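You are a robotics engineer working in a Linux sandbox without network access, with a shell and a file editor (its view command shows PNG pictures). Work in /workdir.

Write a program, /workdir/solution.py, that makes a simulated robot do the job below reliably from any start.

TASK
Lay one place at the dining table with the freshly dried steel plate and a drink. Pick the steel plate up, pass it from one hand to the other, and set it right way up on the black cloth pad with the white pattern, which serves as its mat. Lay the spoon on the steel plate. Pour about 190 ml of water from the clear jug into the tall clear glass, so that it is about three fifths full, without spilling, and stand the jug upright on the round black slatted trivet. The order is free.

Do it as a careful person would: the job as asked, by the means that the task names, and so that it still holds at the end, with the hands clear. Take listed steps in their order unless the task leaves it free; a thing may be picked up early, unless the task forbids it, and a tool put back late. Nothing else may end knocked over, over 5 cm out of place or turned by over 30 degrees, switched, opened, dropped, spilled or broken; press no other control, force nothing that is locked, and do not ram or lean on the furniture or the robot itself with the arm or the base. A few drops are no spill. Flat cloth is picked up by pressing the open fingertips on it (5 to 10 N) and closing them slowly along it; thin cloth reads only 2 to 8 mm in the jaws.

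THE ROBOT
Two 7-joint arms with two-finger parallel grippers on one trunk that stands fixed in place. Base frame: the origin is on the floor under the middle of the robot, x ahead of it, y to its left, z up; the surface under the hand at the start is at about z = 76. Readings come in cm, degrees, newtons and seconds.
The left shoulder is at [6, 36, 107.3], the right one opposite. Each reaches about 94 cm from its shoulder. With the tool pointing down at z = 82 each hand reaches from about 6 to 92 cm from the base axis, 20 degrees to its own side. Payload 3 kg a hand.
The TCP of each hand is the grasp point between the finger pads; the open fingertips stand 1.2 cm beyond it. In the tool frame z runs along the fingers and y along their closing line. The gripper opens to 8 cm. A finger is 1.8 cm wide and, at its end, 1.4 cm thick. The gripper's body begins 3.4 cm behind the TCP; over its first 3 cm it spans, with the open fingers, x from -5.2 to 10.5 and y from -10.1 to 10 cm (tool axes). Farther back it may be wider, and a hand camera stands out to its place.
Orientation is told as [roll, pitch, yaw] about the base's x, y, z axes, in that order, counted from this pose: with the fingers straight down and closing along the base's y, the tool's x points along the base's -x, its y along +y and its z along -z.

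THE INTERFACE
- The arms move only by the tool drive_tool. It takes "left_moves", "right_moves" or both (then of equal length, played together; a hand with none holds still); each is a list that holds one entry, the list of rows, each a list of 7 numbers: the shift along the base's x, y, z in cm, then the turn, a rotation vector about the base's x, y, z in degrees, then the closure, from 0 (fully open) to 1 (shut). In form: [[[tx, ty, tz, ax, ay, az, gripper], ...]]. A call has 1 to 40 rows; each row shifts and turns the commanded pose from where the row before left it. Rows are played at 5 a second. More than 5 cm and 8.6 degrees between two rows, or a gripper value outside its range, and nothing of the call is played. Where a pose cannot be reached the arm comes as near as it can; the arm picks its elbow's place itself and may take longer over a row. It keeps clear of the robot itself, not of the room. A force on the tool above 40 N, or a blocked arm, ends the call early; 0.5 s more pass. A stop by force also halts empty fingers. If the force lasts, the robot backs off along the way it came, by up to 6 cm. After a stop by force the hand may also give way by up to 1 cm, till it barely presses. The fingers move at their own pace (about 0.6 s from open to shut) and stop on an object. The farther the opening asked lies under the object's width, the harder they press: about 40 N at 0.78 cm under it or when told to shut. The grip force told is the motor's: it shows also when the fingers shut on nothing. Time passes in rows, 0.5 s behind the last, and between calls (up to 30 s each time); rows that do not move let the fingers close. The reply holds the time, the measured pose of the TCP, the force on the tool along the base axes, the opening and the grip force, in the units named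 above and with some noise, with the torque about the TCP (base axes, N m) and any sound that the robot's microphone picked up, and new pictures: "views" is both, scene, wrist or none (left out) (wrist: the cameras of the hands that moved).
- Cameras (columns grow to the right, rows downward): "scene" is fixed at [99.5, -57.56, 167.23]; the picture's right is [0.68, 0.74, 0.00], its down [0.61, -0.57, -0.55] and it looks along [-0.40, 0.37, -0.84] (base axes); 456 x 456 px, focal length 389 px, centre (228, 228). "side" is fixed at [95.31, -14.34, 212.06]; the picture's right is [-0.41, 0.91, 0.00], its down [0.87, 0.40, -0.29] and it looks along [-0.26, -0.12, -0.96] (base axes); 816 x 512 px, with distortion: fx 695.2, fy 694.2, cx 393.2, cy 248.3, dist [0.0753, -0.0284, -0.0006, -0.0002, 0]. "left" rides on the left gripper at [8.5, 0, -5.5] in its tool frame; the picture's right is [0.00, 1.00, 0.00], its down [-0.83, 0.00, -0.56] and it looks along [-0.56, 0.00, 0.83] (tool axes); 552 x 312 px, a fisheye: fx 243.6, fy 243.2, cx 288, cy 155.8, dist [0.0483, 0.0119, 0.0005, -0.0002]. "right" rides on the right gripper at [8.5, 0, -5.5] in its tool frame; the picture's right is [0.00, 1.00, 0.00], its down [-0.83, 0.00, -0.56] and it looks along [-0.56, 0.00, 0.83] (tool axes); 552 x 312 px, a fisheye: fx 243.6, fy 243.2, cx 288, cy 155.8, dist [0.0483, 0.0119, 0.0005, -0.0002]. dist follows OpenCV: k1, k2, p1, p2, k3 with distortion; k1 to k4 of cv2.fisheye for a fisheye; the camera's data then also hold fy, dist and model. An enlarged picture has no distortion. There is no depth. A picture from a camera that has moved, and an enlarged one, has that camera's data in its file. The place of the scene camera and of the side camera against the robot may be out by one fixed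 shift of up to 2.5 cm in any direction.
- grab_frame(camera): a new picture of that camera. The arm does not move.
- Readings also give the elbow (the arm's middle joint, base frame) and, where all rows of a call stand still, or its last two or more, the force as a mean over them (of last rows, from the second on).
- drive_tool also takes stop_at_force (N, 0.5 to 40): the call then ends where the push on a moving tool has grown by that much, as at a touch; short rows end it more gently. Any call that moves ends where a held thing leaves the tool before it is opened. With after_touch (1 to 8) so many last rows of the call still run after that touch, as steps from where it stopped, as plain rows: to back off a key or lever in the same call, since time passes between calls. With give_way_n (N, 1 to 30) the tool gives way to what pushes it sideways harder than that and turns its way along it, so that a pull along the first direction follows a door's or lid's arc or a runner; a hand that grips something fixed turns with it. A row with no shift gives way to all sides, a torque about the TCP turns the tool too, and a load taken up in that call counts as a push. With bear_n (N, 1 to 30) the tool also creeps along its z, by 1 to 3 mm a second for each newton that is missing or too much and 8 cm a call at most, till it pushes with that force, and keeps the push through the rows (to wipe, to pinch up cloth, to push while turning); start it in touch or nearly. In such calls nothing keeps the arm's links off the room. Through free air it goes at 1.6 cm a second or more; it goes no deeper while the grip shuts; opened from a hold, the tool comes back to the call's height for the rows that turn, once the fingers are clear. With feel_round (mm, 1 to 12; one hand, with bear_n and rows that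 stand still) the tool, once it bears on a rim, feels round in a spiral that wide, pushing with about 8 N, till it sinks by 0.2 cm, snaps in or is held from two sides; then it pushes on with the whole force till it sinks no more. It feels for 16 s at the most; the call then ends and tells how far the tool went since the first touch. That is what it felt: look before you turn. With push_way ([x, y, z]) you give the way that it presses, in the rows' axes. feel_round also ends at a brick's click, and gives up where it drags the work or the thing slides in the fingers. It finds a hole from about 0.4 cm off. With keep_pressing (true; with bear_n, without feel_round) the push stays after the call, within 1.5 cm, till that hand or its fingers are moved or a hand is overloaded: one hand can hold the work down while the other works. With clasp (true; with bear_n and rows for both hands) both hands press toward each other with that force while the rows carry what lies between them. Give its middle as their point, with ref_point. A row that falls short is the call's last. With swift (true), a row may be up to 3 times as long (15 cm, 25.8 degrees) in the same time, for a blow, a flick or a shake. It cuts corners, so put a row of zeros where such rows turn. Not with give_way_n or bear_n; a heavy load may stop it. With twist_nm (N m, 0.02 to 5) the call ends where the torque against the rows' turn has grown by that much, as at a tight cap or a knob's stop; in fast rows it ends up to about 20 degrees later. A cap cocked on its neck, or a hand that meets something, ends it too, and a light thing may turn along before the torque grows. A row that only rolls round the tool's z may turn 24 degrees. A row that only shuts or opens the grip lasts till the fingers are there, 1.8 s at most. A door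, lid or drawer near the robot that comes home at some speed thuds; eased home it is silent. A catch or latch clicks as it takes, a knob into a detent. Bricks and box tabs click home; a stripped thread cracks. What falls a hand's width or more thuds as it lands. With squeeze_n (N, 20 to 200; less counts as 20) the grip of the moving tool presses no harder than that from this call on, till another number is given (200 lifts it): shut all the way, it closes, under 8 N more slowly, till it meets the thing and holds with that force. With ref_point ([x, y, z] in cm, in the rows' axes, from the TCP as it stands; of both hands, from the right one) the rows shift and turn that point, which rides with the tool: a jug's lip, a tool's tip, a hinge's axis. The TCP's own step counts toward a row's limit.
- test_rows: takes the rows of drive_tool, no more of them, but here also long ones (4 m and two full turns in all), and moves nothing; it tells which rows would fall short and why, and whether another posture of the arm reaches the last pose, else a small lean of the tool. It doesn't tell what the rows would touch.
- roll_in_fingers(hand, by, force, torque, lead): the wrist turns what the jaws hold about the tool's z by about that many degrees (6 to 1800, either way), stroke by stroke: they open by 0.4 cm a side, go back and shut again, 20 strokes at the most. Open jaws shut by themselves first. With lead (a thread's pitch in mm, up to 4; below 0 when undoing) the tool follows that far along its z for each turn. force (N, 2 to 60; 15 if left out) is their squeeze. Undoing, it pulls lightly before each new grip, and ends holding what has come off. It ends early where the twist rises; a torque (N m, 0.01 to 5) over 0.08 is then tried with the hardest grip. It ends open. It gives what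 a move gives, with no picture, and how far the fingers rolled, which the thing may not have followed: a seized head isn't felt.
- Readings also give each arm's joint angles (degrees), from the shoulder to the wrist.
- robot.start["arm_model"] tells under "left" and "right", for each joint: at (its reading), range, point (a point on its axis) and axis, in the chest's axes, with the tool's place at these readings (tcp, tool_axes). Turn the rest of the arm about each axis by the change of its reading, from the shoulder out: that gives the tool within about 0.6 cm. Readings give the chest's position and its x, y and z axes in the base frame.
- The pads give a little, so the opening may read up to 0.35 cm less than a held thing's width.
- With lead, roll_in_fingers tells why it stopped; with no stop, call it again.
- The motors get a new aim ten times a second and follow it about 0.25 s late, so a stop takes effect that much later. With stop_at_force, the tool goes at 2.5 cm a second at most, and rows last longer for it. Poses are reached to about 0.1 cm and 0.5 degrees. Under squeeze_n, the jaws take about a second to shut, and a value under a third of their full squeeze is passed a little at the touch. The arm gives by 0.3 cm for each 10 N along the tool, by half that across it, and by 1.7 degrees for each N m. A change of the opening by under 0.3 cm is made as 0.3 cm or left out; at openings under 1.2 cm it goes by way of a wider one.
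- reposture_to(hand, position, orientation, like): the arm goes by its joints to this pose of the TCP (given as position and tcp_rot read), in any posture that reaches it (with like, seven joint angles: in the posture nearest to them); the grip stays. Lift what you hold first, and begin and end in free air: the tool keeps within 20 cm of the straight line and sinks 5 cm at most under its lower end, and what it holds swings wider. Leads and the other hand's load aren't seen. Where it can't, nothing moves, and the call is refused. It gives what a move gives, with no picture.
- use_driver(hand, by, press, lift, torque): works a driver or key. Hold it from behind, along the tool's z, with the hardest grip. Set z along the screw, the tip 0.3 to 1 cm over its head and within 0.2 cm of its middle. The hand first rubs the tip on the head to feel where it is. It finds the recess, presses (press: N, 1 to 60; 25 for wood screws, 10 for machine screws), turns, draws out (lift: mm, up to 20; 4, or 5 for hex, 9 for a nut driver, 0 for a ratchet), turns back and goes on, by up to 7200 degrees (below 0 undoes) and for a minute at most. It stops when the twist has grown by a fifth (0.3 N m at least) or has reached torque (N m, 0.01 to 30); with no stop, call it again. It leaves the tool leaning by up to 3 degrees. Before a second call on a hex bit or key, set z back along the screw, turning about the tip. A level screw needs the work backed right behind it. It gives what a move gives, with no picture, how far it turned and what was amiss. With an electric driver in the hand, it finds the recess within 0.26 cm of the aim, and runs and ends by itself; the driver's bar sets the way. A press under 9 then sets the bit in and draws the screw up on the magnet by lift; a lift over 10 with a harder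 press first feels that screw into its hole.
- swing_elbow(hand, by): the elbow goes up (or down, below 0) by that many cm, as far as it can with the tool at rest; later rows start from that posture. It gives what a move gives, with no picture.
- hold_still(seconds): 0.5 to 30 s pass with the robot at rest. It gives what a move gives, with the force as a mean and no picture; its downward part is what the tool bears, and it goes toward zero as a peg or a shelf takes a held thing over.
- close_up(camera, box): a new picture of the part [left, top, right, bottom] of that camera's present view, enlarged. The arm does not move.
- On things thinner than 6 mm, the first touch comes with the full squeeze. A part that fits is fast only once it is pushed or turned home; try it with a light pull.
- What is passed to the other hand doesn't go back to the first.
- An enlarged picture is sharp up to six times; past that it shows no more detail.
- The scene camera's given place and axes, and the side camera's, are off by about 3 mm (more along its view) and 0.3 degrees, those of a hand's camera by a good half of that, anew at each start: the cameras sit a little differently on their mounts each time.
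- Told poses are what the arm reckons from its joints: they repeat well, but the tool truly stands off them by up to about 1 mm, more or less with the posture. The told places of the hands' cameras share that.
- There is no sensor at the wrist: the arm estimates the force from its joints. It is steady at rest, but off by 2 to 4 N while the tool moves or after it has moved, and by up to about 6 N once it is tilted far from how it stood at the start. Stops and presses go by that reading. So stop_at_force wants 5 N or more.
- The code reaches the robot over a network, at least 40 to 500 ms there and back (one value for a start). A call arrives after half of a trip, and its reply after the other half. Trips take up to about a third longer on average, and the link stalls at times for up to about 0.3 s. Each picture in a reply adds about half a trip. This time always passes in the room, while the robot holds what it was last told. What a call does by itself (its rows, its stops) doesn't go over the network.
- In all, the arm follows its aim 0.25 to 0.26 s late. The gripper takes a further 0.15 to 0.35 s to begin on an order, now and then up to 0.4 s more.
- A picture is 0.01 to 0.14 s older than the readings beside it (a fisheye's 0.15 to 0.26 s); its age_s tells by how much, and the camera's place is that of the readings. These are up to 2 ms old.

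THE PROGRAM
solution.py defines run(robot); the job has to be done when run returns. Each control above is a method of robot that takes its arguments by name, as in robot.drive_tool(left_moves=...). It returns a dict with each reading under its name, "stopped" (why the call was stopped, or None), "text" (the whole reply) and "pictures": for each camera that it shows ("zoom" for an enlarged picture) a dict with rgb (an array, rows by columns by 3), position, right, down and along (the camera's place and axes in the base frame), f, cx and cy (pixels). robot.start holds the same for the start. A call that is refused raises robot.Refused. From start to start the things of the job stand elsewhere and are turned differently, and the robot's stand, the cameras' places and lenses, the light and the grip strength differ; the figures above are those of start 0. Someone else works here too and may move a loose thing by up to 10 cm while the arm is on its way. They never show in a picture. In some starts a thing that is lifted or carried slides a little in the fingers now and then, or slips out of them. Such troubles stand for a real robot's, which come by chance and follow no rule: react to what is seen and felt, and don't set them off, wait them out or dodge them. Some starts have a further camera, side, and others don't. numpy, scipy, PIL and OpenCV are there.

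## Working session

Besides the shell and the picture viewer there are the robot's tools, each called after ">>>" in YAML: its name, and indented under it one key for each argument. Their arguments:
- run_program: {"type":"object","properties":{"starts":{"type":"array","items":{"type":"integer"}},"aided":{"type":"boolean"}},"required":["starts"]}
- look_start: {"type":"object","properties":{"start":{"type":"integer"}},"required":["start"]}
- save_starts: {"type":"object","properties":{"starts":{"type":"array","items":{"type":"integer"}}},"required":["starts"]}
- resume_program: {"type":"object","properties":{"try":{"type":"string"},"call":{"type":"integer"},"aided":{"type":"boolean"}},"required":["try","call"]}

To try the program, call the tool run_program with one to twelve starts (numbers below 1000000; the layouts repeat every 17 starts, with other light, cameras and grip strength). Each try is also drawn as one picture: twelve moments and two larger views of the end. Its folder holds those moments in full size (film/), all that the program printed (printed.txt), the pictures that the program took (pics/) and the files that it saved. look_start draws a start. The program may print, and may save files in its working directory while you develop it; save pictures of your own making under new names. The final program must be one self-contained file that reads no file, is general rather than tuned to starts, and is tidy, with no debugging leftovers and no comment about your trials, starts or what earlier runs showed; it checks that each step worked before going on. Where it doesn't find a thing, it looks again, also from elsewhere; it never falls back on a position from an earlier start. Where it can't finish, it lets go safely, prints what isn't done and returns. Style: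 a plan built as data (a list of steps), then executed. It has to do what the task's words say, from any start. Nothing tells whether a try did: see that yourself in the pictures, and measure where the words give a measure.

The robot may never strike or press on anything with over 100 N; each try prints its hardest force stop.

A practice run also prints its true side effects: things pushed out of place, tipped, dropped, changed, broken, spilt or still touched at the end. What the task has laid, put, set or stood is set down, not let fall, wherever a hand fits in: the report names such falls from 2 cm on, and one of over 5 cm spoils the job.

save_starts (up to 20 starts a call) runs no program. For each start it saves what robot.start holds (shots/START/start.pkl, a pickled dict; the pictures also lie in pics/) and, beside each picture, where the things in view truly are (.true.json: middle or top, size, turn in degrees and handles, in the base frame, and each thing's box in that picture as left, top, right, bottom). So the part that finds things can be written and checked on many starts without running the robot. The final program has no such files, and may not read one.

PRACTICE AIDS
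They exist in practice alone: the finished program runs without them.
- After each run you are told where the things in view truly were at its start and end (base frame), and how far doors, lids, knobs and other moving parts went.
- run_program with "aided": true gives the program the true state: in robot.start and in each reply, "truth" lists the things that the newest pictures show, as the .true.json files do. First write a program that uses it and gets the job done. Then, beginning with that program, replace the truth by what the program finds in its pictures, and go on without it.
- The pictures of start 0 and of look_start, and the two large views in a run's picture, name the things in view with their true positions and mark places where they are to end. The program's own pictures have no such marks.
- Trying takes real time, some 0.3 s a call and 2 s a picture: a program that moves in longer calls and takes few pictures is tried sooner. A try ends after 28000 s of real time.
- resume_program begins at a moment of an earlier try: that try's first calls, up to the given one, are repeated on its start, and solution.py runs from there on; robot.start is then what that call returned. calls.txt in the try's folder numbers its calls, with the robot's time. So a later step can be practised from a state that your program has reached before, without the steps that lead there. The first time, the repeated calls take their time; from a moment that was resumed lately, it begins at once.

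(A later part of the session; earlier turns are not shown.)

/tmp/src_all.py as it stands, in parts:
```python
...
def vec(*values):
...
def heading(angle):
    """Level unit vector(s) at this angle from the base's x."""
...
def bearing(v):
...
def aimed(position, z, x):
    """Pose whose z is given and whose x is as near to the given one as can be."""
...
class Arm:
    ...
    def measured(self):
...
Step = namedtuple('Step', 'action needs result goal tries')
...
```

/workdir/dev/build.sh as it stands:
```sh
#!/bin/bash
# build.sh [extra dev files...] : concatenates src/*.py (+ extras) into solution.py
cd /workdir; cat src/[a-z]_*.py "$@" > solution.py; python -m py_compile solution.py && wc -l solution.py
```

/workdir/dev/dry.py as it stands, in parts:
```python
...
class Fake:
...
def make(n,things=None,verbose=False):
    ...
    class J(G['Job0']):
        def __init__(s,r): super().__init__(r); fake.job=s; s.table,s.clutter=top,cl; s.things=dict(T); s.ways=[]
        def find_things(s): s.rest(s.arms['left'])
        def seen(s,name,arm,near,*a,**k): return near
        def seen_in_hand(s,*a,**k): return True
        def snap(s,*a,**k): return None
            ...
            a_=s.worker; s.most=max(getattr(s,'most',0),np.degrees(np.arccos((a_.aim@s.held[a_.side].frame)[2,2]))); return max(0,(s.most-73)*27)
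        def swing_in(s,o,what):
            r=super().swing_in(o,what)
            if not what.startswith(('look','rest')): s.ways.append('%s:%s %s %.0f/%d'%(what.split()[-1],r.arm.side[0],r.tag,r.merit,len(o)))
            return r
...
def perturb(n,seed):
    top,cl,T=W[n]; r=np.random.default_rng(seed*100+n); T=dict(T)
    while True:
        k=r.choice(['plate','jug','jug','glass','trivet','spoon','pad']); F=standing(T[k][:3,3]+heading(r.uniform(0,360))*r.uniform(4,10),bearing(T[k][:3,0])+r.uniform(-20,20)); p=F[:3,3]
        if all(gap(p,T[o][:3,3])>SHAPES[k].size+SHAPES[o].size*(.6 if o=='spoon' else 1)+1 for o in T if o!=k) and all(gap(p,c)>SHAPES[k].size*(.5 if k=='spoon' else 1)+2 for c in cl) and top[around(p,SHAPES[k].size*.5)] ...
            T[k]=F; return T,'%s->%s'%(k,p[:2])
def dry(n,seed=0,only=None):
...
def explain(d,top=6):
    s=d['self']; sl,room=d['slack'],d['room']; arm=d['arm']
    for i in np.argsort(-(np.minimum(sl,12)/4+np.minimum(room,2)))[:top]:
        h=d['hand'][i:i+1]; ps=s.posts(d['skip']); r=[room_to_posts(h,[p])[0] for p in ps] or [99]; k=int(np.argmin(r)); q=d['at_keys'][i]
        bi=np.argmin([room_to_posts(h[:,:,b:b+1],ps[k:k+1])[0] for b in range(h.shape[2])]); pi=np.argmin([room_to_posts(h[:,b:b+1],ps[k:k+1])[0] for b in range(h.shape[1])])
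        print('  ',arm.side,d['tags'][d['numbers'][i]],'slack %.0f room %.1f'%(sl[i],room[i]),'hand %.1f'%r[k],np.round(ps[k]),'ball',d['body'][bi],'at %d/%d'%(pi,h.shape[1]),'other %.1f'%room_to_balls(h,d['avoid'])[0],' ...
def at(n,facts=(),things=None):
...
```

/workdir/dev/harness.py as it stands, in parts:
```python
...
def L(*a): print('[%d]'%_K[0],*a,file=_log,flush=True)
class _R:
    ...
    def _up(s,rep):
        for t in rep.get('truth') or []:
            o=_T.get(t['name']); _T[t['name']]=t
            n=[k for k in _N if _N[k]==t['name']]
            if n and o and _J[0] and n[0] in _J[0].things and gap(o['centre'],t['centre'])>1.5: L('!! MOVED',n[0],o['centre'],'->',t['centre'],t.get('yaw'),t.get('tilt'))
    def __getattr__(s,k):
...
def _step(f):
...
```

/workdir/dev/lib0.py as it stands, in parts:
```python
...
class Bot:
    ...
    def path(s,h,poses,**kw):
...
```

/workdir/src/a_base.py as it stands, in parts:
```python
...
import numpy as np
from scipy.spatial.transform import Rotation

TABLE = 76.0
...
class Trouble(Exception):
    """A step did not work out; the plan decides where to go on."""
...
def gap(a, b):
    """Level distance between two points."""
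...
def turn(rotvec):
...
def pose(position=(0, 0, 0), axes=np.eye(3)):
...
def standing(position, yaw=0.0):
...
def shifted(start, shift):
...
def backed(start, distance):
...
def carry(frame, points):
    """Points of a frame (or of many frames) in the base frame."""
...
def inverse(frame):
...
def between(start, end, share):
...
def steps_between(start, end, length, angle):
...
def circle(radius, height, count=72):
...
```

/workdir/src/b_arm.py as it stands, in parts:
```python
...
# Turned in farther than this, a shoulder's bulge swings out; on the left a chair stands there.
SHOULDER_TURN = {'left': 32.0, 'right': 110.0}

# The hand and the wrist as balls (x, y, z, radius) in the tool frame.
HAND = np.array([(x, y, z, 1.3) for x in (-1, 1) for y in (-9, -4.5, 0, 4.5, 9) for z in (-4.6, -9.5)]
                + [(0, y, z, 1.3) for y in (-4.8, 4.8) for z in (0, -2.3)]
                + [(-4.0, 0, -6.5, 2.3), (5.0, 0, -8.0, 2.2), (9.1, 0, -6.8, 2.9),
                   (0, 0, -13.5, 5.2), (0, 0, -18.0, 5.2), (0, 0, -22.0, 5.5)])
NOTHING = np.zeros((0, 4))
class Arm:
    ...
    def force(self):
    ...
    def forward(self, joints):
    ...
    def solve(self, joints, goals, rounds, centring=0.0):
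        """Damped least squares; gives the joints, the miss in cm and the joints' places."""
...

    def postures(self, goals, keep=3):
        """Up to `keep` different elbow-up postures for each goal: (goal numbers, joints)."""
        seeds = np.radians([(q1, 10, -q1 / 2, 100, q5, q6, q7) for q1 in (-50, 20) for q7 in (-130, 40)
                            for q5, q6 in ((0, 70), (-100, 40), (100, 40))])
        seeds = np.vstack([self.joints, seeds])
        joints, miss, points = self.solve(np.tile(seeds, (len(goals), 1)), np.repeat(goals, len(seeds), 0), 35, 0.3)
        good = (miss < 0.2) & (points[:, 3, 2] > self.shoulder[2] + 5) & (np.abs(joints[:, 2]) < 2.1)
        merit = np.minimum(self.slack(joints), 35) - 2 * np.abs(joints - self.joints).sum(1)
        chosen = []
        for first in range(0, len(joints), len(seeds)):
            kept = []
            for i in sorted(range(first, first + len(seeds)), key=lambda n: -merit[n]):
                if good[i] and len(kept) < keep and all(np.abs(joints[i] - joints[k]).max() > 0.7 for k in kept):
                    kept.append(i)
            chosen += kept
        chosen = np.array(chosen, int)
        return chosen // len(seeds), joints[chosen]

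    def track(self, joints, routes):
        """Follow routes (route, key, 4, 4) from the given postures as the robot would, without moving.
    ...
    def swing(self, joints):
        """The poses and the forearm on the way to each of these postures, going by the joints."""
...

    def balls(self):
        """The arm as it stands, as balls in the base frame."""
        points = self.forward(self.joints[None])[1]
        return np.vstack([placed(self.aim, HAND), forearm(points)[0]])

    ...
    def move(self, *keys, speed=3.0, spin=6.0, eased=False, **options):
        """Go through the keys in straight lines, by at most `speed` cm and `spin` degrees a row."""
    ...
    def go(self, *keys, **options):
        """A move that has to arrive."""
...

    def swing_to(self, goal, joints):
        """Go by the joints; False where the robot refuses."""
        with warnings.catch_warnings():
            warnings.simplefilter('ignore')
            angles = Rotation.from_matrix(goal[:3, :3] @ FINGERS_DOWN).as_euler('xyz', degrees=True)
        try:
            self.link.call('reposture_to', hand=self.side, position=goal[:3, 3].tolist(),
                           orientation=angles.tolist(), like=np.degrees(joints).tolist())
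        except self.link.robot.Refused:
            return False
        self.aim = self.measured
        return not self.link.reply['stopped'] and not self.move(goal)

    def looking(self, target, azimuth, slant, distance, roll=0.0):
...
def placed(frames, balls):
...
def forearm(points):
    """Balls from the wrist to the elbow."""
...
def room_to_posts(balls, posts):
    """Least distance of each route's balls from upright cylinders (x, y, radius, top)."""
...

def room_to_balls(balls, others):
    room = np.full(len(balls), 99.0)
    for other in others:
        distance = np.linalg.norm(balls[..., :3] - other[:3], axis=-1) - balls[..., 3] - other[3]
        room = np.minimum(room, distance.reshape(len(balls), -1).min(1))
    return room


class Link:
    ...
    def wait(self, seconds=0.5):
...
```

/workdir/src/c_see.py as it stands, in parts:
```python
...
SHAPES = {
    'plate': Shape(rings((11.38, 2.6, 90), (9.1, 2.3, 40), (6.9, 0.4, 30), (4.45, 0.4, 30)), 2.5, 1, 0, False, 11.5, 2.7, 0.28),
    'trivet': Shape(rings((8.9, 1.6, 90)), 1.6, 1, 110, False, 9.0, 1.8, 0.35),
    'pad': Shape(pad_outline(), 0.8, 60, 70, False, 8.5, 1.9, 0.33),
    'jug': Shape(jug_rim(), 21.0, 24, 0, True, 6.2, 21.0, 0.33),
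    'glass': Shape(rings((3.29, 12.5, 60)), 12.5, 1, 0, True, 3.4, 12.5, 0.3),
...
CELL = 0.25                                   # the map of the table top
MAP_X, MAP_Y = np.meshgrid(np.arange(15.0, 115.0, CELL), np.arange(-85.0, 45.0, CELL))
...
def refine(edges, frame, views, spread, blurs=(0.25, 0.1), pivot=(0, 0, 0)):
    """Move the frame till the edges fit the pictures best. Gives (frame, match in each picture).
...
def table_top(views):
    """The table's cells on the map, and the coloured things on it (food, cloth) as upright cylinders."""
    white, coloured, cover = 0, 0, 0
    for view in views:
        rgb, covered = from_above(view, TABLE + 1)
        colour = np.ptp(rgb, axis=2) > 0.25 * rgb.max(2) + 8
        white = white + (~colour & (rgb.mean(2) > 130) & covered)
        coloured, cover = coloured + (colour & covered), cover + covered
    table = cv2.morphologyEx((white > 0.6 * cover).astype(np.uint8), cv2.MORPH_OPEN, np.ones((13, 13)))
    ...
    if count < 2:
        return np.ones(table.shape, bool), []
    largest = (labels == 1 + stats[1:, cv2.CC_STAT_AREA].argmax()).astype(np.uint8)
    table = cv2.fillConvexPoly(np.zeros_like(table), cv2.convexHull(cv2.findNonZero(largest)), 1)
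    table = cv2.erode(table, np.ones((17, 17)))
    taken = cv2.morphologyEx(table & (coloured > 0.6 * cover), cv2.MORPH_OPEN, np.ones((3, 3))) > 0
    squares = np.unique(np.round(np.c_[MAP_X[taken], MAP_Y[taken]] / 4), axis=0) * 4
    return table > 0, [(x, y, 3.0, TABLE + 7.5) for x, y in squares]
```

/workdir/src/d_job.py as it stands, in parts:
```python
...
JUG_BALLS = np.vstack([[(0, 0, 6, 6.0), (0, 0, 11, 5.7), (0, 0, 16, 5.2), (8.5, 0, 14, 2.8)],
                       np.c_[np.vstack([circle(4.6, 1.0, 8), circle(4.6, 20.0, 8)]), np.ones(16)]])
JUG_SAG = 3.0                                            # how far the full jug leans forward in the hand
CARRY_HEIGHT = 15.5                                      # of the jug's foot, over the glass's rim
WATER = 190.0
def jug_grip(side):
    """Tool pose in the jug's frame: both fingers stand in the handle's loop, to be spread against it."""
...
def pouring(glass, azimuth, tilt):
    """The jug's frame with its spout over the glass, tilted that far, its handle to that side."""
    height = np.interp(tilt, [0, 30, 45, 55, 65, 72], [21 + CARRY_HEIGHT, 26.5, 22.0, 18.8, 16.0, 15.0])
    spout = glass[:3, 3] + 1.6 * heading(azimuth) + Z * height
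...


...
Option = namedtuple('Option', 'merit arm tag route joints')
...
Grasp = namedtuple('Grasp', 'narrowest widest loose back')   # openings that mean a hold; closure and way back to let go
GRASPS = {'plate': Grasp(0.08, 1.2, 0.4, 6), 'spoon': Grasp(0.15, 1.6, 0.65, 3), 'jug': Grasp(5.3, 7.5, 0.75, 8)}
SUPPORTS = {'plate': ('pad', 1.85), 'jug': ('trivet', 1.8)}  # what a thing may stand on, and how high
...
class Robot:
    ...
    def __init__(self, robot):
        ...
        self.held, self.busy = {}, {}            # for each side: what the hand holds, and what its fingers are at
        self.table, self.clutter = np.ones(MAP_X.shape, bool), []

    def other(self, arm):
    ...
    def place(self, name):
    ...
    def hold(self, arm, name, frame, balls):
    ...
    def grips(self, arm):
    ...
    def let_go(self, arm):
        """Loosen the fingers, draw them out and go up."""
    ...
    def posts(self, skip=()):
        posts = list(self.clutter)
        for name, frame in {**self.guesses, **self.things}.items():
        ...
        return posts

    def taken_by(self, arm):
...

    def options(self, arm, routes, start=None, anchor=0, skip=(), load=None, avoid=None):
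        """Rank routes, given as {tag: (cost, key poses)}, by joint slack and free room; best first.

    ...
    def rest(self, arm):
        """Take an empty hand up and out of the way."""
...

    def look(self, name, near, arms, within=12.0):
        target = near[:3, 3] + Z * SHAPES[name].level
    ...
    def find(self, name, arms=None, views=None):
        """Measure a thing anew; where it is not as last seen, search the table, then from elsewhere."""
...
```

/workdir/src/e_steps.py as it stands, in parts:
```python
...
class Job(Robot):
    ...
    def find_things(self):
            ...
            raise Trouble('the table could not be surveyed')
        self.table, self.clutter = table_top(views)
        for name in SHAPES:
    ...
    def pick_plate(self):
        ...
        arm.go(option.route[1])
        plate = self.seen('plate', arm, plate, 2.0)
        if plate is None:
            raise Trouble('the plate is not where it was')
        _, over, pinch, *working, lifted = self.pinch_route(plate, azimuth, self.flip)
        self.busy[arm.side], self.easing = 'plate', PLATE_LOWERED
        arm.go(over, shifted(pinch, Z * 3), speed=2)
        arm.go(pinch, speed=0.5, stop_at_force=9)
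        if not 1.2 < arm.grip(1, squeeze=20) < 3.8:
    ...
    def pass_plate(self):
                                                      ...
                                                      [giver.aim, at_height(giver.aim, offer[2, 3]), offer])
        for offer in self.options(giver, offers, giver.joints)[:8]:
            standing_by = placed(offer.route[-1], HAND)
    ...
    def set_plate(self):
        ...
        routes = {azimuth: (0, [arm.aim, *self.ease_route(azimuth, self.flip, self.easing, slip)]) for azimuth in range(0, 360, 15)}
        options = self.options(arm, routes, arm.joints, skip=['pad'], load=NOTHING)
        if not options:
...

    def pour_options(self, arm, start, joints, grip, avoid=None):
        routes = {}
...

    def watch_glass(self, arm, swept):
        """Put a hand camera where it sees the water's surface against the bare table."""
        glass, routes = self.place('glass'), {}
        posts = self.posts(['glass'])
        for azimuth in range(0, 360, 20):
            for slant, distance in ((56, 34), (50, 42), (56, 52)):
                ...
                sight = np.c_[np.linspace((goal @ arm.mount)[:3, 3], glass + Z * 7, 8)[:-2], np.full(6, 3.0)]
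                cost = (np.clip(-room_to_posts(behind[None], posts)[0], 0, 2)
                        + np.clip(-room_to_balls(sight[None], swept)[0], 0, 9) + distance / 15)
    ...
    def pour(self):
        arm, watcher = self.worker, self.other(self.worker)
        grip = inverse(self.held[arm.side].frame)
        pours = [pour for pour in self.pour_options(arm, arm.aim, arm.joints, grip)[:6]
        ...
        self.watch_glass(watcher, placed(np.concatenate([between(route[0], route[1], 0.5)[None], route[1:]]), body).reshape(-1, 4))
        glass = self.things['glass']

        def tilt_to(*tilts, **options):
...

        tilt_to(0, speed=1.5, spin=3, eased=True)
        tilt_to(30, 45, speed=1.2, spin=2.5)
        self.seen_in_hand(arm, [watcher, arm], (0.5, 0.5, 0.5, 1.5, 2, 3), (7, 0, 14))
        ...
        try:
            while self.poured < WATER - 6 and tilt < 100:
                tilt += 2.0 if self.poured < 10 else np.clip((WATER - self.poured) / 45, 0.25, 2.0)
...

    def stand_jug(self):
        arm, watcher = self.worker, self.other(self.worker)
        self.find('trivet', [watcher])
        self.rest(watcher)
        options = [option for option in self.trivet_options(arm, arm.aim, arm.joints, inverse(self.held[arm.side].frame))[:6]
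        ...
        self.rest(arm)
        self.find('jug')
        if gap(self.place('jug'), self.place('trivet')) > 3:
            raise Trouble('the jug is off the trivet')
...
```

```bash
cd /workdir
python - <<'EOF'
def sub(s,a,b):
    assert a in s,a
    return s.replace(a,b,1)
p='src/a_base.py'; s=open(p).read()
s=sub(s,"from scipy.spatial","from scipy import ndimage\nfrom scipy.spatial")
open(p,'w').write(s)

p='src/b_arm.py'; s=open(p).read()
s=sub(s,"""+ [(-4.0, 0, -6.5, 2.3), (5.0, 0, -8.0, 2.2), (9.1, 0, -6.8, 2.9),
                   (0, 0, -13.5, 5.2), (0, 0, -18.0, 5.2), (0, 0, -22.0, 5.5)])""",
"""+ [(-4.0, 0, -6.5, 2.3), (5.0, 0, -8.0, 2.2), (9.1, 0, -6.8, 2.8), (-5.2, 5.2, -13.0, 2.8),
                   (0, 0, -13.5, 4.7), (0, 0, -18.0, 4.7), (0, 0, -22.0, 5.0)])""")
s=sub(s,"""SHOULDER_TURN = {'left': 32.0, 'right': 110.0}
""","""SHOULDER_TURN = {'left': 32.0, 'right': 110.0}
LOWEST_ELBOW = {'left': 112.0, 'right': 102.0}
""")
a=s.index("    def postures("); b=s.index("        chosen = []")
s=s[:a]+'''    def postures(self, goals, start, alike):
        """A few different postures for each goal, all of them alike to the start or not: (goal numbers, joints)."""
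        if alike:
            seeds = start + np.radians([(swivel, 0, -swivel, 0, 0, 0, 0) for swivel in (0, -35, 35)])
        else:
            seeds = np.vstack([start, np.radians([(q1, 25, -q1 / 2, 100, q5, q6, q7) for q1 in (-50, 20) for q7 in (-130, 40)
                                                  for q5, q6 in ((0, 70), (-100, 40), (100, 40))])])
        joints, miss, points = self.solve(np.tile(seeds, (len(goals), 1)), np.repeat(goals, len(seeds), 0), 35, 0.3)
        good = (miss < 0.2) & (points[:, 3, 2] > LOWEST_ELBOW[self.side]) & (np.abs(joints[:, 2]) < 2.1)
        merit = np.minimum(self.slack(joints), 35) - 2 * np.abs(joints - start).sum(1)
        keep, apart = (3 if len(goals) < 30 else 2), (0.3 if alike else 0.7)
'''+s[b:]
s=sub(s,".max() > 0.7 for k in kept",".max() > apart for k in kept")
s=sub(s,'''    def balls(self):''','''    def guide(self, start, joints, count):
        """Ways to each of these postures on which the tool goes straight, in `count` short swings.

        Gives the joints, the poses and the forearm after each swing, and the least slack.
        """
        shares = np.linspace(0, 1, count + 1)[1:]
        ends = self.forward(np.vstack([start, joints]))[0]
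        poses = np.stack([between(ends[:1], ends[1:], share) for share in shares], 1)
        way = start + shares[:, None] * (joints - start)[:, None]
        way, miss, points = self.solve(way.reshape(-1, 7), poses.reshape(-1, 4, 4), 12, 0.1)
        slack = (self.slack(way) - 20 * np.maximum(miss - 0.2, 0)).reshape(-1, count).min(1)
        way = way.reshape(-1, count, 7)
        jump = np.abs(np.diff(way, axis=1, prepend=np.tile(start, (len(way), 1, 1)))).max((1, 2))
        return way, poses, forearm(points).reshape(len(way), count, -1, 4), np.where(jump < 4.5 / count, slack, -1)

    def balls(self):''')
s=sub(s,'''    def swing_to(self, goal, joints):''','''    def swing_to(self, goal, joints, exact=True):''')
s=sub(s,'''        return not self.link.reply['stopped'] and not self.move(goal)
''','''        return not self.link.reply['stopped'] and not (exact and self.move(goal))

    def guide_to(self, goal, joints):
        """Go straight to a pose and arrive in this posture."""
        count = max(steps_between(self.aim, goal, 5.0, 10.0), int(np.abs(joints - self.joints).max() / 0.25) + 1)
        way, poses, _, _ = self.guide(self.joints, joints[None], count)
        for stop, posture in zip(poses[0], way[0]):
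            if not self.swing_to(stop, posture, exact=False):
                raise Trouble(f'the {self.side} hand did not get through')
        self.go(goal)
''')
s=sub(s,'''def room_to_balls(''','''def room_to_heaps(balls, heaps):
    """The same for a grid of distances, with 1 cm cells, over the map of the table."""
    cells = balls[..., :3].reshape(-1, 3) - (MAP_X.min(), MAP_Y.min(), TABLE)
    distance = ndimage.map_coordinates(heaps, cells.T, order=1, cval=99.0)
    return (distance.reshape(len(balls), -1) - balls[..., 3].reshape(len(balls), -1)).min(1)


def room_to_balls(''')
open(p,'w').write(s)

p='src/c_see.py'; s=open(p).read()
s=sub(s,"and the coloured things on it (food, cloth) as upright cylinders.","and the distances from the coloured heaps on it (food, cloth).")
s=sub(s,"""        return np.ones(table.shape, bool), []
""","""        raise Trouble('the table was not found')
""")
a=s.index("    taken = cv2.morph")
s=s[:a]+'''    taken = cv2.morphologyEx(table & (coloured > 0.6 * cover), cv2.MORPH_OPEN, np.ones((3, 3)))
    inside = ndimage.distance_transform_edt(cv2.morphologyEx(taken, cv2.MORPH_CLOSE, np.ones((9, 9)))) * CELL
    inside = ndimage.maximum_filter(inside, 5)[::4, ::4].T
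    heights = np.where(inside > 0, np.minimum(1.5 + inside, 7.0), -1)
    return table > 0, ndimage.distance_transform_edt(np.arange(25) > heights[..., None]) - 0.5


'''
open(p,'w').write(s)

p='src/d_job.py'; s=open(p).read()
s=sub(s,"self.table, self.clutter = np.ones(MAP_X.shape, bool), []","self.table, self.heaps = np.ones(MAP_X.shape, bool), np.full((2, 2, 2), 99.0)")
s=sub(s,"posts = list(self.clutter)","posts = []")
a=s.index("    def options("); b=s.index("    def swing_in(")
s=s[:a]+'''    def room(self, hand, links, skip, avoid):
        """The least free room of each route's hand and forearm; the hand may touch the things in `skip`."""
        both = np.concatenate([hand, links], 2)
        return np.min([room_to_posts(hand, self.posts(skip)), room_to_posts(links, self.posts()) - 1,
                       room_to_heaps(both, self.heaps), room_to_balls(both, avoid) - 1,
                       (links[..., 2] - links[..., 3]).min((1, 2)) - TABLE - 1], 0)

    def options(self, arm, routes, way='swing', start=None, anchor=0, skip=(), load=None, avoid=None):
        """Rank routes, given as {tag: (cost, key poses)}, by joint slack and free room; best first.

        way: how the arm gets from the start (joints) to the first key: it is 'there' already, or goes
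        by a 'swing', 'straight' or 'somehow', and then takes a posture that suits the key `anchor`.
        """
        if not routes:
            return []
        tags, start = list(routes), arm.joints if start is None else start
        costs, keys = np.array([routes[tag][0] for tag in tags], float), np.array([routes[tag][1] for tag in tags])
        if load is None:
            load = self.held[arm.side].balls if arm.side in self.held else NOTHING
        body = np.vstack([HAND, load])
        avoid = self.taken_by(self.other(arm)) if avoid is None else avoid
        if way == 'there':
            numbers, joints = np.arange(len(tags)), np.tile(start, (len(tags), 1))
        else:
            numbers, joints = arm.postures(keys[:, anchor], start, way == 'straight')
            if not len(numbers):
                return []
            joints = arm.track(joints, keys[numbers, anchor::-1])[0][:, -1]
        at_keys, poses, links, slack = arm.track(joints, keys[numbers])
        hand = placed(poses, body)
        room = self.room(hand, links, skip, avoid)
        if way == 'swing':
            poses, links = arm.swing(joints)
            swung = placed(poses, body)
            lowest = (swung[..., 2] - swung[..., 3]).min((1, 2)) - TABLE
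            room = np.min([room, self.room(swung, links, (), avoid) - 2.5, lowest - 8], 0)
        if way == 'straight':
            _, poses, links, on_the_way = arm.guide(start, joints, 8)
            room = np.minimum(room, self.room(placed(poses, body), links, skip, avoid))
            slack = np.minimum(slack, on_the_way)
        if way != 'there':
            slack = np.minimum(slack, arm.slack(joints))
        merit = np.minimum(slack, 20) / 4 + 2 * np.minimum(room, 3.5) - costs[numbers] - 0.25 * np.abs(joints - start).sum(1)
        return [Option(merit[i], arm, tags[numbers[i]], keys[numbers[i]], at_keys[i])
                for i in np.argsort(-merit) if slack[i] > 3 and room[i] > 0.6]

'''+s[b:]
s=sub(s,"Grasp(5.3, 7.5, 0.75, 8)","Grasp(5.3, 7.5, 0.75, 4)")
s=sub(s,"""JUG_SAG = 3.0                                            # how far the full jug leans forward in the hand
""","""JUG_SAG = pose((7, 0, 14)) @ pose(axes=turn((0, -3.5, 2.5))) @ pose((-7, 0, -14))      # as it settles on the fingers
""")
s=sub(s,"[21 + CARRY_HEIGHT, 26.5, 22.0, 18.8, 16.0, 15.0]","[21 + CARRY_HEIGHT, 25.0, 19.5, 16.5, 15.3, 15.0]")
s=sub(s,'''    def look(self, name, near, arms, within=12.0):''','''    def confirm(self, name, arm):
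        """Last look before a grasp, from wherever the camera is: the thing has to be where it was."""
        shape, frame = SHAPES[name], self.things[name]
        view = self.snap(arm, carry(frame, circle(shape.size + 2, shape.level, 12)))
        spread = (0.3, 0.3, 0, 0, 0, 2.0 if shape.turns > 1 else 0)
        frame, (match,) = refine(shape.edges, frame, [view], spread, (0.3, 0.12))
        if match < 0.7 * shape.sure or gap(frame[:3, 3], self.place(name)) > 1.5:
            raise Trouble(f'the {name} is not where it was')
        return frame

    def look(self, name, near, arms, within=12.0):''')
open(p,'w').write(s)

p='src/e_steps.py'; s=open(p).read()
s=sub(s,"self.table, self.clutter =","self.table, self.heaps =")
s=sub(s,"self.options(giver, offers, giver.joints)","self.options(giver, offers, 'there')")
s=s.replace("self.options(arm, routes, arm.joints, skip","self.options(arm, routes, 'there', skip")
s=sub(s,"""        plate = self.seen('plate', arm, plate, 2.0)
        if plate is None:
            raise Trouble('the plate is not where it was')
        _, over, pinch,""","""        plate = between(plate, self.confirm('plate', arm), 0.5)
        _, over, pinch,""")
s=sub(s,"""        arm.go(over, shifted(pinch, Z * 3), speed=2)
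        arm.go(pinch, speed=0.5, stop_at_force=9)""","""        arm.go(over, pinch, speed=0.5, stop_at_force=9)""")
a=s.index("    def pour_options("); b=s.index("    def watch_glass(")
s=s[:a]+'''    def pour_options(self, arm, grip, way, start):
        routes = {azimuth: (0, [pouring(self.things['glass'], azimuth, tilt) @ grip for tilt in (0, 30, 45, 55, 65, 72, 96)])
                  for azimuth in range(0, 360, 10)}
        return self.options(arm, routes, way, start, 3, ['jug', 'glass'], placed(inverse(grip), JUG_BALLS), NOTHING)

    def standing_options(self, arm, grip, way, start, places):
        """Options to stand the jug down at one of these frames, or to take it from there."""
        routes = {}
        for tag, (cost, frame) in places.items():
            tool = frame @ grip
            clear = backed(tool, GRASPS['jug'].back + 1)
            routes[tag] = (cost, [shifted(tool, Z * (TABLE + CARRY_HEIGHT - frame[2, 3])), tool, clear, shifted(clear, Z * 20)])
        return self.options(arm, routes, way, start, 1, ['jug', 'trivet'], NOTHING, NOTHING)

    def trivet_options(self, arm, grip, way, start):
        middle = self.place('trivet') + Z * SHAPES['trivet'].top
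        return self.standing_options(arm, grip, way, start, {yaw: (0, standing(middle, yaw)) for yaw in range(0, 360, 5)})

    def handle_route(self, jug, side):
        grip = jug @ jug_grip(side)
        return [shifted(backed(grip, 6), Z * 24), backed(grip, 6), grip, shifted(grip, Z * (TABLE + CARRY_HEIGHT - jug[2, 3]))]

    def pick_jug(self):
        for name in ('glass', 'trivet'):
            self.find(name)
        self.take_jug()

    def take_jug(self):
        """Take the jug in the way that lets it go farthest through the work that is left."""
        jug = self.find('jug')
        for arm in self.arms.values():
            self.rest(arm)
        options = []
        for arm in self.arms.values():
            routes = {side: (0, self.handle_route(jug, side)) for side in (1, -1)}
            for option in self.options(arm, routes, anchor=2, skip=['jug']):
                merit, joints = option.merit, option.joints[-1]
                for work in [self.pour_options, self.trivet_options]['glass filled' in self.facts:]:
                    ways = work(arm, jug_grip(option.tag), 'straight', joints)
                    if not ways:
                        break
                    merit, joints = merit + ways[0].merit + 10, ways[0].joints[0]
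                options.append(option._replace(merit=merit))
        option = self.swing_in(options, "the jug's handle")
        arm = self.worker = option.arm
        _, before, grip, lifted = option.route
        arm.grip(0.75)
        self.confirm('jug', arm)
        self.busy[arm.side] = 'jug'
        arm.go(before, speed=0.5, stop_at_force=10)
        self.confirm('jug', arm)
        arm.go(grip, speed=0.5, stop_at_force=10)
        arm.grip(0)
        if not self.grips(arm):
            raise Trouble('the fingers are not in the handle')
        self.hold(arm, 'jug', inverse(jug_grip(option.tag)) @ JUG_SAG, JUG_BALLS)
        arm.go(shifted(grip, Z * 3), speed=0.5)
        arm.go(lifted, speed=1.5, eased=True)

    def free_places(self):
        """Frames in which the jug could stand on the bare table."""
        inside = ndimage.distance_transform_edt(self.table) * CELL
        spots = np.c_[MAP_X[::24, ::24].ravel(), MAP_Y[::24, ::24].ravel()][inside[::24, ::24].ravel() > 9]
        balls = np.c_[spots, np.full(len(spots), TABLE + 1.0), np.full(len(spots), 6.0)][:, None]
        room = np.minimum(room_to_posts(balls, self.posts(['jug'])), room_to_heaps(balls, self.heaps))
        return {(*spot, yaw): (6 - min(free, 6), standing((*spot, TABLE), yaw)) for spot, free in zip(spots, room)
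                if free > 3 and gap(spot, self.worker.aim[:3, 3]) < 45 for yaw in range(0, 360, 20)}

    def park_jug(self, work=None):
        """Stand the jug on the table, so that it can be taken anew for the work."""
        parks = self.standing_options(self.worker, inverse(self.held[self.worker.side].frame), 'straight', None, self.free_places())
        if work:
            places, merits = {park.tag: (0, standing((*park.tag[:2], TABLE), park.tag[2])) for park in parks}, {}
            for arm in self.arms.values():
                for grip in (jug_grip(1), jug_grip(-1)):
                    ways = work(arm, grip, 'somehow', None)
                    for way in {np.sign(way.joints[0][4]): way for way in ways[::-1]}.values():
                        for pick in self.standing_options(arm, grip, 'straight', way.joints[0], places):
                            merits[pick.tag] = max(merits.get(pick.tag, -99), way.merit + pick.merit)
            parks = [park._replace(merit=park.merit + merits[park.tag]) for park in parks if park.tag in merits]
        if not parks:
            raise Trouble('there is no free place for the jug')
        self.lower_jug(max(parks, key=lambda park: park.merit))

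    def way_for(self, work):
        """The best option for work with the jug; where the present grip has none, the jug is taken anew."""
        for anew in (False, True):
            if anew:
                self.park_jug(work)
                self.take_jug()
            options = work(self.worker, inverse(self.held[self.worker.side].frame), 'straight', None)
            if options:
                return options[0]
        raise Trouble('there is no free way for the jug')

    def lower_jug(self, option):
        arm, (over, goal, *_) = option.arm, option.route
        self.rest(self.other(arm))
        arm.guide_to(over, option.joints[0])
        arm.go(shifted(goal, Z * 3), speed=0.5, stop_at_force=10)
        self.link.wait()
        bearing_it = arm.force[2]
        arm.go(shifted(goal, Z * 0.3), speed=0.3)
        for _ in range(6):
            self.link.wait()
            if arm.force[2] > bearing_it + 8:
                break
            arm.go(shifted(arm.aim, -Z * 0.3), speed=0.3)
        self.let_go(arm)
        self.rest(arm)

'''+s[b:]
s=sub(s,"""        posts = self.posts(['glass'])
""","""        posts = self.posts(['glass'])
""")
s=sub(s,"np.clip(-room_to_posts(behind[None], posts)[0], 0, 2)","np.clip(-min(room_to_posts(behind[None], posts)[0], room_to_heaps(behind[None], self.heaps)[0]), 0, 2)")
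a=s.index("        arm, watcher = self.worker, self.other(self.worker)\n        grip = inverse"); b=s.index("        glass = self.things['glass']\n")
s=s[:a]+'''        option = self.way_for(self.pour_options)
        arm, watcher, azimuth = option.arm, self.other(option.arm), option.tag
        self.rest(watcher)
        arm.guide_to(option.route[0], option.joints[0])
        body = np.vstack([HAND, self.held[arm.side].balls])
        self.watch_glass(watcher, placed(option.route, body).reshape(-1, 4))
'''+s[b:]
s=sub(s,"""        tilt_to(0, speed=1.5, spin=3, eased=True)
""","")
s=sub(s,"tilt < 100","tilt < 95")
a=s.index("    def stand_jug("); b=s.index("        self.find('jug')\n        if gap")
s=s[:a]+'''    def stand_jug(self):
        self.find('trivet', [self.other(self.worker)])
        self.lower_jug(self.way_for(self.trivet_options))
'''+s[b:]
open(p,'w').write(s)

p='dev/dry.py'; s=open(p).read()
s=s.replace("s.table,s.clutter=top,cl","s.table,s.heaps=top,cl").replace("all(gap(p,c)>SHAPES[k].size*(.5 if k=='spoon' else 1)+2 for c in cl)","room_to_heaps(np.r_[p+Z,SHAPES[k].size*(.5 if k=='spoon' else 1)][None,None],cl)[0]>1")
s=s.replace("        def seen_in_hand(","""        def confirm(s,name,arm): return s.things[name]
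        def lower_jug(s,o): s.ways.append('down %s %s %.0f'%(o.arm.side[0],np.round(o.tag),o.merit)); super().lower_jug(o)
        def way_for(s,w):
            o=super().way_for(w)
            if w.__name__[0]=='p': s.ways.append('pour %s %.0f'%(o.tag,o.merit))
            return o
        def seen_in_hand(""")
s=s.replace("or [99]","or [99]; hp=room_to_heaps(h,s.heaps)[0]").replace("'hand %.1f'%r[k]","'heap %.1f hand %.1f'%(hp,r[k])")
open(p,'w').write(s)
EOF
rm dev/world.pkl; export OMP_NUM_THREADS=1; time python dev/dry.py all 2>&1 | cut -c1-280
```

```text
/workdir/dev/dry.py:56: RuntimeWarning: invalid value encountered in arccos
  a_=s.worker; s.most=max(getattr(s,'most',0),np.degrees(np.arccos((a_.aim@s.held[a_.side].frame)[2,2]))); return max(0,(s.most-73)*27)
 0  stand_jug: there is no free place for the jug
Not done: jug on the trivet
      plate:r (260, 1) 12/15 | plate:l (180, -1, 90) 11/7 | spoon:r (1, 180) 11/25 | handle:r 1 28/1 | pour 280 9 | glass:l (300, 34) 8/15 5s
/workdir/dev/dry.py:56: RuntimeWarning: invalid value encountered in arccos
  a_=s.worker; s.most=max(getattr(s,'most',0),np.degrees(np.arccos((a_.aim@s.held[a_.side].frame)[2,2]))); return max(0,(s.most-73)*27)
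 1  stand_jug: there is no free place for the jug
Not done: jug on the trivet
      plate:r (260, 1) 12/8 | plate:l (180, -1, 90) 11/7 | spoon:l (-1, 210) 9/12 | handle:r 1 27/1 | pour 290 10 | glass:l (300, 34) 9/23 5s
 2  pour: there is no free place for the jug
Not done: glass filled
      plate:r (260, 1) 12/10 | plate:l (180, -1, 90) 11/5 | spoon:r (1, 0) 11/25 | handle:r -1 10/1 | down r 85 12 5s
 3  pick_jug: there is no free way to the jug's handle
Not done: glass filled, jug on the trivet
      plate:r (260, 1) 11/7 | plate:l (180, -1, 90) 11/7 | spoon:r (1, 300) 11/21 4s
 4  The place is laid, with 185 ml in the glass.
      plate:r (300, 1) 10/10 | plate:l (180, -1, 60) 11/7 | spoon:r (1, 30) 11/22 | handle:r -1 31/1 | pour 240 11 | glass:l (320, 34) 9/25 | down r 190 11 5s
/workdir/dev/dry.py:56: RuntimeWarning: invalid value encountered in arccos
  a_=s.worker; s.most=max(getattr(s,'most',0),np.degrees(np.arccos((a_.aim@s.held[a_.side].frame)[2,2]))); return max(0,(s.most-73)*27)
 5  The place is laid, with 185 ml in the glass.
      plate:r (260, 1) 12/11 | plate:l (180, -1, 90) 11/5 | spoon:r (1, 0) 11/15 | handle:r 1 24/1 | pour 300 9 | glass:l (300, 34) 9/23 | down r 290 9 4s
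/workdir/dev/dry.py:56: RuntimeWarning: invalid value encountered in arccos
  a_=s.worker; s.most=max(getattr(s,'most',0),np.degrees(np.arccos((a_.aim@s.held[a_.side].frame)[2,2]))); return max(0,(s.most-73)*27)
 6  The place is laid, with 185 ml in the glass.
      plate:r (260, 1) 12/8 | plate:l (180, -1, 90) 11/7 | spoon:r (1, 330) 9/15 | handle:r -1 33/1 | pour 210 12 | glass:l (320, 34) 9/23 | down r 185 6 4s
 7  pour: there is no free place for the jug
Not done: glass filled
      plate:r (260, 1) 12/11 | plate:l (180, -1, 90) 11/5 | spoon:r (1, 0) 11/15 | handle:r 1 6/1 | down r 300 12 4s
 8  pick_jug: there is no free way to the jug's handle
Not done: glass filled, jug on the trivet
      plate:r (280, 1) 11/8 | plate:l (180, -1, 90) 11/6 | spoon:r (1, 0) 10/19 3s
/workdir/dev/dry.py:56: RuntimeWarning: invalid value encountered in arccos
  a_=s.worker; s.most=max(getattr(s,'most',0),np.degrees(np.arccos((a_.aim@s.held[a_.side].frame)[2,2]))); return max(0,(s.most-73)*27)
 9  The place is laid, with 185 ml in the glass.
      plate:r (260, 1) 12/14 | plate:l (180, -1, 90) 11/7 | spoon:r (1, 180) 11/25 | handle:r 1 45/1 | pour 280 9 | glass:l (320, 42) 6/14 | down r 290 5 5s
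10  The place is laid, with 185 ml in the glass.
      plate:r (260, 1) 12/10 | plate:l (180, -1, 90) 11/7 | spoon:r (1, 180) 11/25 | handle:r -1 51/1 | pour 240 12 | glass:l (340, 34) 9/24 | down r 175 11 5s
/workdir/dev/dry.py:56: RuntimeWarning: invalid value encountered in arccos
  a_=s.worker; s.most=max(getattr(s,'most',0),np.degrees(np.arccos((a_.aim@s.held[a_.side].frame)[2,2]))); return max(0,(s.most-73)*27)
11  The place is laid, with 185 ml in the glass.
      plate:r (280, 1) 11/6 | plate:l (180, -1, 90) 11/7 | spoon:r (1, 180) 12/26 | handle:r 1 25/1 | pour 300 10 | glass:l (340, 34) 9/22 | down r 305 3 4s
/workdir/dev/dry.py:56: RuntimeWarning: invalid value encountered in arccos
  a_=s.worker; s.most=max(getattr(s,'most',0),np.degrees(np.arccos((a_.aim@s.held[a_.side].frame)[2,2]))); return max(0,(s.most-73)*27)
12  stand_jug: there is no free place for the jug
Not done: jug on the trivet
      plate:r (260, 1) 11/10 | plate:l (180, -1, 90) 11/7 | spoon:r (1, 0) 11/14 | handle:r 1 23/1 | pour 290 9 | glass:l (320, 34) 9/25 6s
/workdir/dev/dry.py:56: RuntimeWarning: invalid value encountered in arccos
  a_=s.worker; s.most=max(getattr(s,'most',0),np.degrees(np.arccos((a_.aim@s.held[a_.side].frame)[2,2]))); return max(0,(s.most-73)*27)
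13  stand_jug: there is no free place for the jug
Not done: jug on the trivet
      plate:r (260, 1) 12/10 | plate:l (180, -1, 90) 11/5 | spoon:r (1, 0) 11/25 | handle:r 1 28/1 | pour 280 9 | glass:l (320, 34) 9/22 6s
/workdir/dev/dry.py:56: RuntimeWarning: invalid value encountered in arccos
  a_=s.worker; s.most=max(getattr(s,'most',0),np.degrees(np.arccos((a_.aim@s.held[a_.side].frame)[2,2]))); return max(0,(s.most-73)*27)
14  stand_jug: there is no free place for the jug
Not done: jug on the trivet
      plate:r (260, 1) 12/16 | plate:l (180, -1, 90) 11/5 | spoon:r (1, 0) 11/15 | handle:r 1 26/1 | pour 280 10 | glass:l (280, 52) 7/14 5s
/workdir/dev/dry.py:56: RuntimeWarning: invalid value encountered in arccos
  a_=s.worker; s.most=max(getattr(s,'most',0),np.degrees(np.arccos((a_.aim@s.held[a_.side].frame)[2,2]))); return max(0,(s.most-73)*27)
15  stand_jug: there is no free place for the jug
Not done: jug on the trivet
      plate:r (260, 1) 12/9 | plate:l (180, -1, 90) 11/7 | spoon:r (1, 300) 11/18 | handle:r 1 23/1 | pour 280 7 | glass:l (320, 34) 9/21 7s
16  pour: there is no free place for the jug
Not done: glass filled
      plate:r (260, 1) 12/13 | plate:l (180, -1, 90) 11/5 | spoon:r (1, 0) 11/25 | handle:r 1 9/1 | down r 300 12 6s
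real	1m31.709s
user	1m30.745s
sys	0m0.518s
```

```bash
cd /workdir && sed -i "s/np.degrees(np.arccos((a_.aim@s.held\[a_.side\].frame)\[2,2\]))/np.degrees(np.arccos(min(1,(a_.aim@s.held[a_.side].frame)[2,2])))/" dev/dry.py && cat > /tmp/t5.py <<'EOF'
import sys; sys.path.insert(0,'/workdir/dev'); from dry import *
for n in (3,8):
    j=at(n); arm=j.arms['right']; DBG[:]=[0]
    j.options(arm,{side:(0,j.handle_route(j.things['jug'],side)) for side in (1,-1)},anchor=2,skip=['jug']); explain(DBG[-1])
for n in (0,7):
    j=at(n); j.take_jug(); arm=j.worker; DBG[:]=[0]; fp=j.free_places(); print(len(fp),sorted({k[:2] for k in fp}))
    parks=j.standing_options(arm,inverse(j.held['right'].frame),'straight',None,fp); print(len(parks),sorted({tuple(map(int,p.tag)) for p in parks}))
    for a in j.arms.values():
        for side in (1,-1):
            ways=(j.trivet_options if n==0 else j.pour_options)(a,jug_grip(side),'somehow',None); print(a.side,side,[(w.tag,round(w.merit),int(np.degrees(w.joints[0][4]))) for w in ways])
            if ways:
                pk=j.standing_options(a,jug_grip(side),'straight',ways[0].joints[0],fp); print('   ',len(pk),sorted({int(p.tag[2]) for p in pk}))
EOF
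OMP_NUM_THREADS=1 python /tmp/t5.py | sed 's/np.float64//g'| cut -c1-1500
```

```text
   right 1 slack -21 room 0.2 heap 16.7 hand 24.2 [ 38. -13.  12.  81.] ball [ -5.2   5.2 -13.    2.8] at 8/17 other 69.0 keyslack [-21.  28.  29.  23.] [-131.   22.  110.  136.  136.   37.  105.]
   right 1 slack -12 room -0.7 heap 13.8 hand 12.3 [ 64. -26.   3.  88.] ball [-4.   0.  -6.5  2.3] at 10/17 other 63.6 keyslack [-12.  25.  21.  14.] [-122.   30.  109.  138.  150.   32.   87.]
486 [((57.0), (-49.0)), ((57.0), (-43.0)), ((57.0), (-37.0)), ((63.0), (-55.0)), ((63.0), (-49.0)), ((63.0), (-43.0)), ((63.0), (-37.0)), ((69.0), (-61.0)), ((69.0), (-55.0)), ((69.0), (-49.0)), ((69.0), (-43.0)), ((69.0), (-25.0)), ((69.0), (-19.0)), ((75.0), (-61.0)), ((75.0), (-55.0)), ((75.0), (-49.0)), ((81.0), (-67.0)), ((81.0), (-61.0)), ((81.0), (-55.0)), ((81.0), (-49.0)), ((87.0), (-67.0)), ((87.0), (-61.0)), ((93.0), (-67.0)), ((99.0), (-67.0)), ((105.0), (-67.0)), ((105.0), (-25.0)), ((111.0), (-61.0))]
14 [(69, -61, 260), (69, -43, 280), (69, -25, 300), (69, -19, 300), (75, -61, 260), (75, -55, 260), (75, -49, 260), (75, -49, 280), (81, -67, 260), (81, -61, 260), (81, -55, 260), (81, -49, 280), (87, -67, 260), (87, -61, 260)]
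right 1 [(225, 10, -109), (220, 10, -104), (215, 10, -99), (210, 10, -94), (205, 10, -90), (225, 10, -66), (220, 10, -67), (215, 10, -66), (210, 10, -64), (200, 10, -76), (205, 10, -54), (230, 9, -115), (195, 9, -58), (230, 6, -56), (235, 6, -122)]
    114 [120, 140, 160, 180, 200, 220, 240]
right -1 [(140, 11, 124), (135, 11, 135), (145, 10, 113), (130, 9, 147), (90, 9, -118), (85, 9, -109), (80, 9, -101), (95, 9, -128), (75, 9, -95), (100, 9, -140), (150, 8, 103), (70, 7, -90), (105, 5, -154), (65, 3, -78)]
    110 [100, 120, 140, 160, 180, 200, 220, 240]
left 1 []
left -1 []
594 [((51.0), (-49.0)), ((51.0), (-43.0)), ((51.0), (-37.0)), ((57.0), (-55.0)), ((57.0), (-49.0)), ((57.0), (-43.0)), ((57.0), (-37.0)), ((63.0), (-61.0)), ((63.0), (-55.0)), ((63.0), (-49.0)), ((63.0), (-43.0)), ((63.0), (-37.0)), ((63.0), (-31.0)), ((69.0), (-67.0)), ((69.0), (-61.0)), ((69.0), (-55.0)), ((69.0), (-49.0)), ((69.0), (-43.0)), ((69.0), (-37.0)), ((75.0), (-67.0)), ((75.0), (-61.0)), ((75.0), (-55.0)), ((75.0), (-49.0)), ((75.0), (-43.0)), ((75.0), (-37.0)), ((81.0), (-67.0)), ((81.0), (-61.0)), ((87.0), (-67.0)), ((93.0), (-67.0)), ((99.0), (-67.0)), ((105.0), (-61.0)), ((111.0), (-61.0)), ((111.0), (-55.0))]
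14 [(69, -67, 260), (69, -61, 260), (69, -43, 280), (69, -37, 280), (75, -67, 260), (75, -61, 260), (75, -55, 260), (75, -49, 260), (75, -49, 280), (75, -43, 280), (75, -37, 280), (81, -67, 260), (81, -61, 260), (87, -67, 260)]
right 1 [(230, 10, -133), (220, 10, -119), (210, 10, -108), (200, 10, -98), (240, 10, -142), (230, 10, -125), (190, 10, -88), (220, 10, -108), (210, 10, -88), (200, 10, -77), (190, 9, -56), (240, 9, -148)]
    206 [100, 120, 140, 160, 180, 200, 220, 240]
right -1 [(160, 11, 87), (150, 11, 111), (170, 11, 74), (140, 11, 132), (180, 11, 65), (160, 11, 108), (90, 9, -119), (80, 9, -100), (130, 8, 152), (190, 7, 57), (140, 7, -20)]
    144 [100, 120, 140, 160, 180, 200, 220, 240, 260]
left 1 []
left -1 []
```

```bash
cd /workdir
cat > dev/x_jug.py <<'EOF'

def x_jug(job):
    arm=job.arms['right']
    def st(t):
        arm.link.robot.grab_frame(camera='scene'); o=_T['water jug']; L(t,'w',arm.width,arm.force,np.array(arm.link.reply['right_torque'])*10,'jug',vec(*o['centre'])-2.2*heading(o['yaw']),'tilt',o['tilt'],'yaw',o['yaw'],round(bearing(arm.measured[:3,0])))
    for by,lift in ((-60,0),(-60,.4),(120,0)):
        jug=job.find('jug',[arm]); job.things.pop('jug')
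        top=aimed(vec(7.6,0,18.5),-Z,X)
        pv=pose((-5.8 if lift else 0,0,0))
        keys=[shifted(jug@pv@standing((0,0,0),by*k/12)@inverse(pv)@top,Z*lift) for k in range(13)]
        job.things['jug']=jug
        option=job.swing_in(job.options(arm,{1:(0,[shifted(keys[0],Z*16),jug@top,*keys])},anchor=1,skip=['jug']),'turn')
        arm.grip(.4); L(arm.move(jug@top,speed=.5,stop_at_force=8)); st('down'); arm.grip(1); st('shut')
        for k in range(0,12,3):
            L(arm.move(*keys[k:k+4],speed=.5,spin=2.5)); st('turn')
        arm.move(shifted(arm.aim,-Z*lift),speed=.2); arm.grip(.4); st('open'); arm.go(shifted(arm.aim,Z*14)); arm.grip(0)
PLAN=[PLAN[0],Step(_step(x_jug),[],'x','x',1)]
EOF
sed -i "s/if n and o and _J\[0\] and n\[0\] in _J\[0\].things and/if n and o and _J[0] and n[0] in _J[0].things and n[0] not in _J[0].busy.values() and/" dev/harness.py
dev/build.sh dev/harness.py dev/x_jug.py
```

```text
1498 solution.py
```

>>> run_program:
  starts: [0,34]
  aided: true

```text
start 0: the program ran to its end; ended at 165 s after 115 calls; force stops 0; side effects: none; picture: runs/022_start0/film.png
truly, at the start (base frame, cm): steel plate middle [53.5, -45.0, 77.4], turned -175.0 degrees; pot holder middle [48.5, -17.9, 76.9]; spoon middle [70.0, -2.0, 76.8], turned -90.0 degrees; water jug middle [78.0, -52.4, 86.5], turned -90.0 degrees; tall glass middle [80.4, -32.2, 82.3], turned -107.0 degrees; trivet middle [88.6, -17.2, 76.9], turned -178.0 degrees
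truly, at the end (base frame, cm): steel plate middle [53.5, -45.0, 77.4], turned -175.0 degrees; pot holder middle [48.5, -17.9, 76.9]; spoon middle [70.0, -2.0, 76.8], turned -90.0 degrees; water jug middle [77.7, -46.9, 86.5], turned -92.0 degrees; tall glass middle [80.4, -32.2, 82.3], turned -107.0 degrees; trivet middle [88.6, -17.2, 76.9], turned -178.0 degrees; red cloth middle [100.8, -45.1, 77.3], its own corners [[95.7, -32.0, 76.3], [93.1, -46.9, 76.6], [95.1, -54.2, 78.3], [106.6, -34.9, 78.1]], 51% lying open
The place is laid, with 0 ml in the glass.

start 34: the program ran to its end; ended at 156 s after 115 calls; force stops 0; side effects: none; picture: runs/022_start34/film.png
truly, at the start (base frame, cm): steel plate middle [53.5, -45.0, 77.4], turned -175.0 degrees; pot holder middle [48.5, -17.9, 76.9]; spoon middle [70.0, -2.0, 76.8], turned -90.0 degrees; water jug middle [78.0, -52.4, 86.5], turned -90.0 degrees; tall glass middle [80.4, -32.2, 82.3], turned -107.0 degrees; trivet middle [88.6, -17.2, 76.9], turned -178.0 degrees
truly, at the end (base frame, cm): steel plate middle [53.5, -45.0, 77.4], turned -175.0 degrees; pot holder middle [48.5, -17.9, 76.9]; spoon middle [70.0, -2.0, 76.8], turned -90.0 degrees; water jug middle [78.1, -46.7, 86.5], turned -93.0 degrees; tall glass middle [80.4, -32.2, 82.3], turned -107.0 degrees; trivet middle [88.6, -17.2, 76.9], turned -178.0 degrees; red cloth middle [100.8, -45.1, 77.3], its own corners [[95.7, -32.0, 76.3], [93.1, -46.9, 76.6], [95.1, -54.2, 78.3], [106.6, -34.9, 78.1]], 51% lying open
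The place is laid, with 0 ml in the glass.
```

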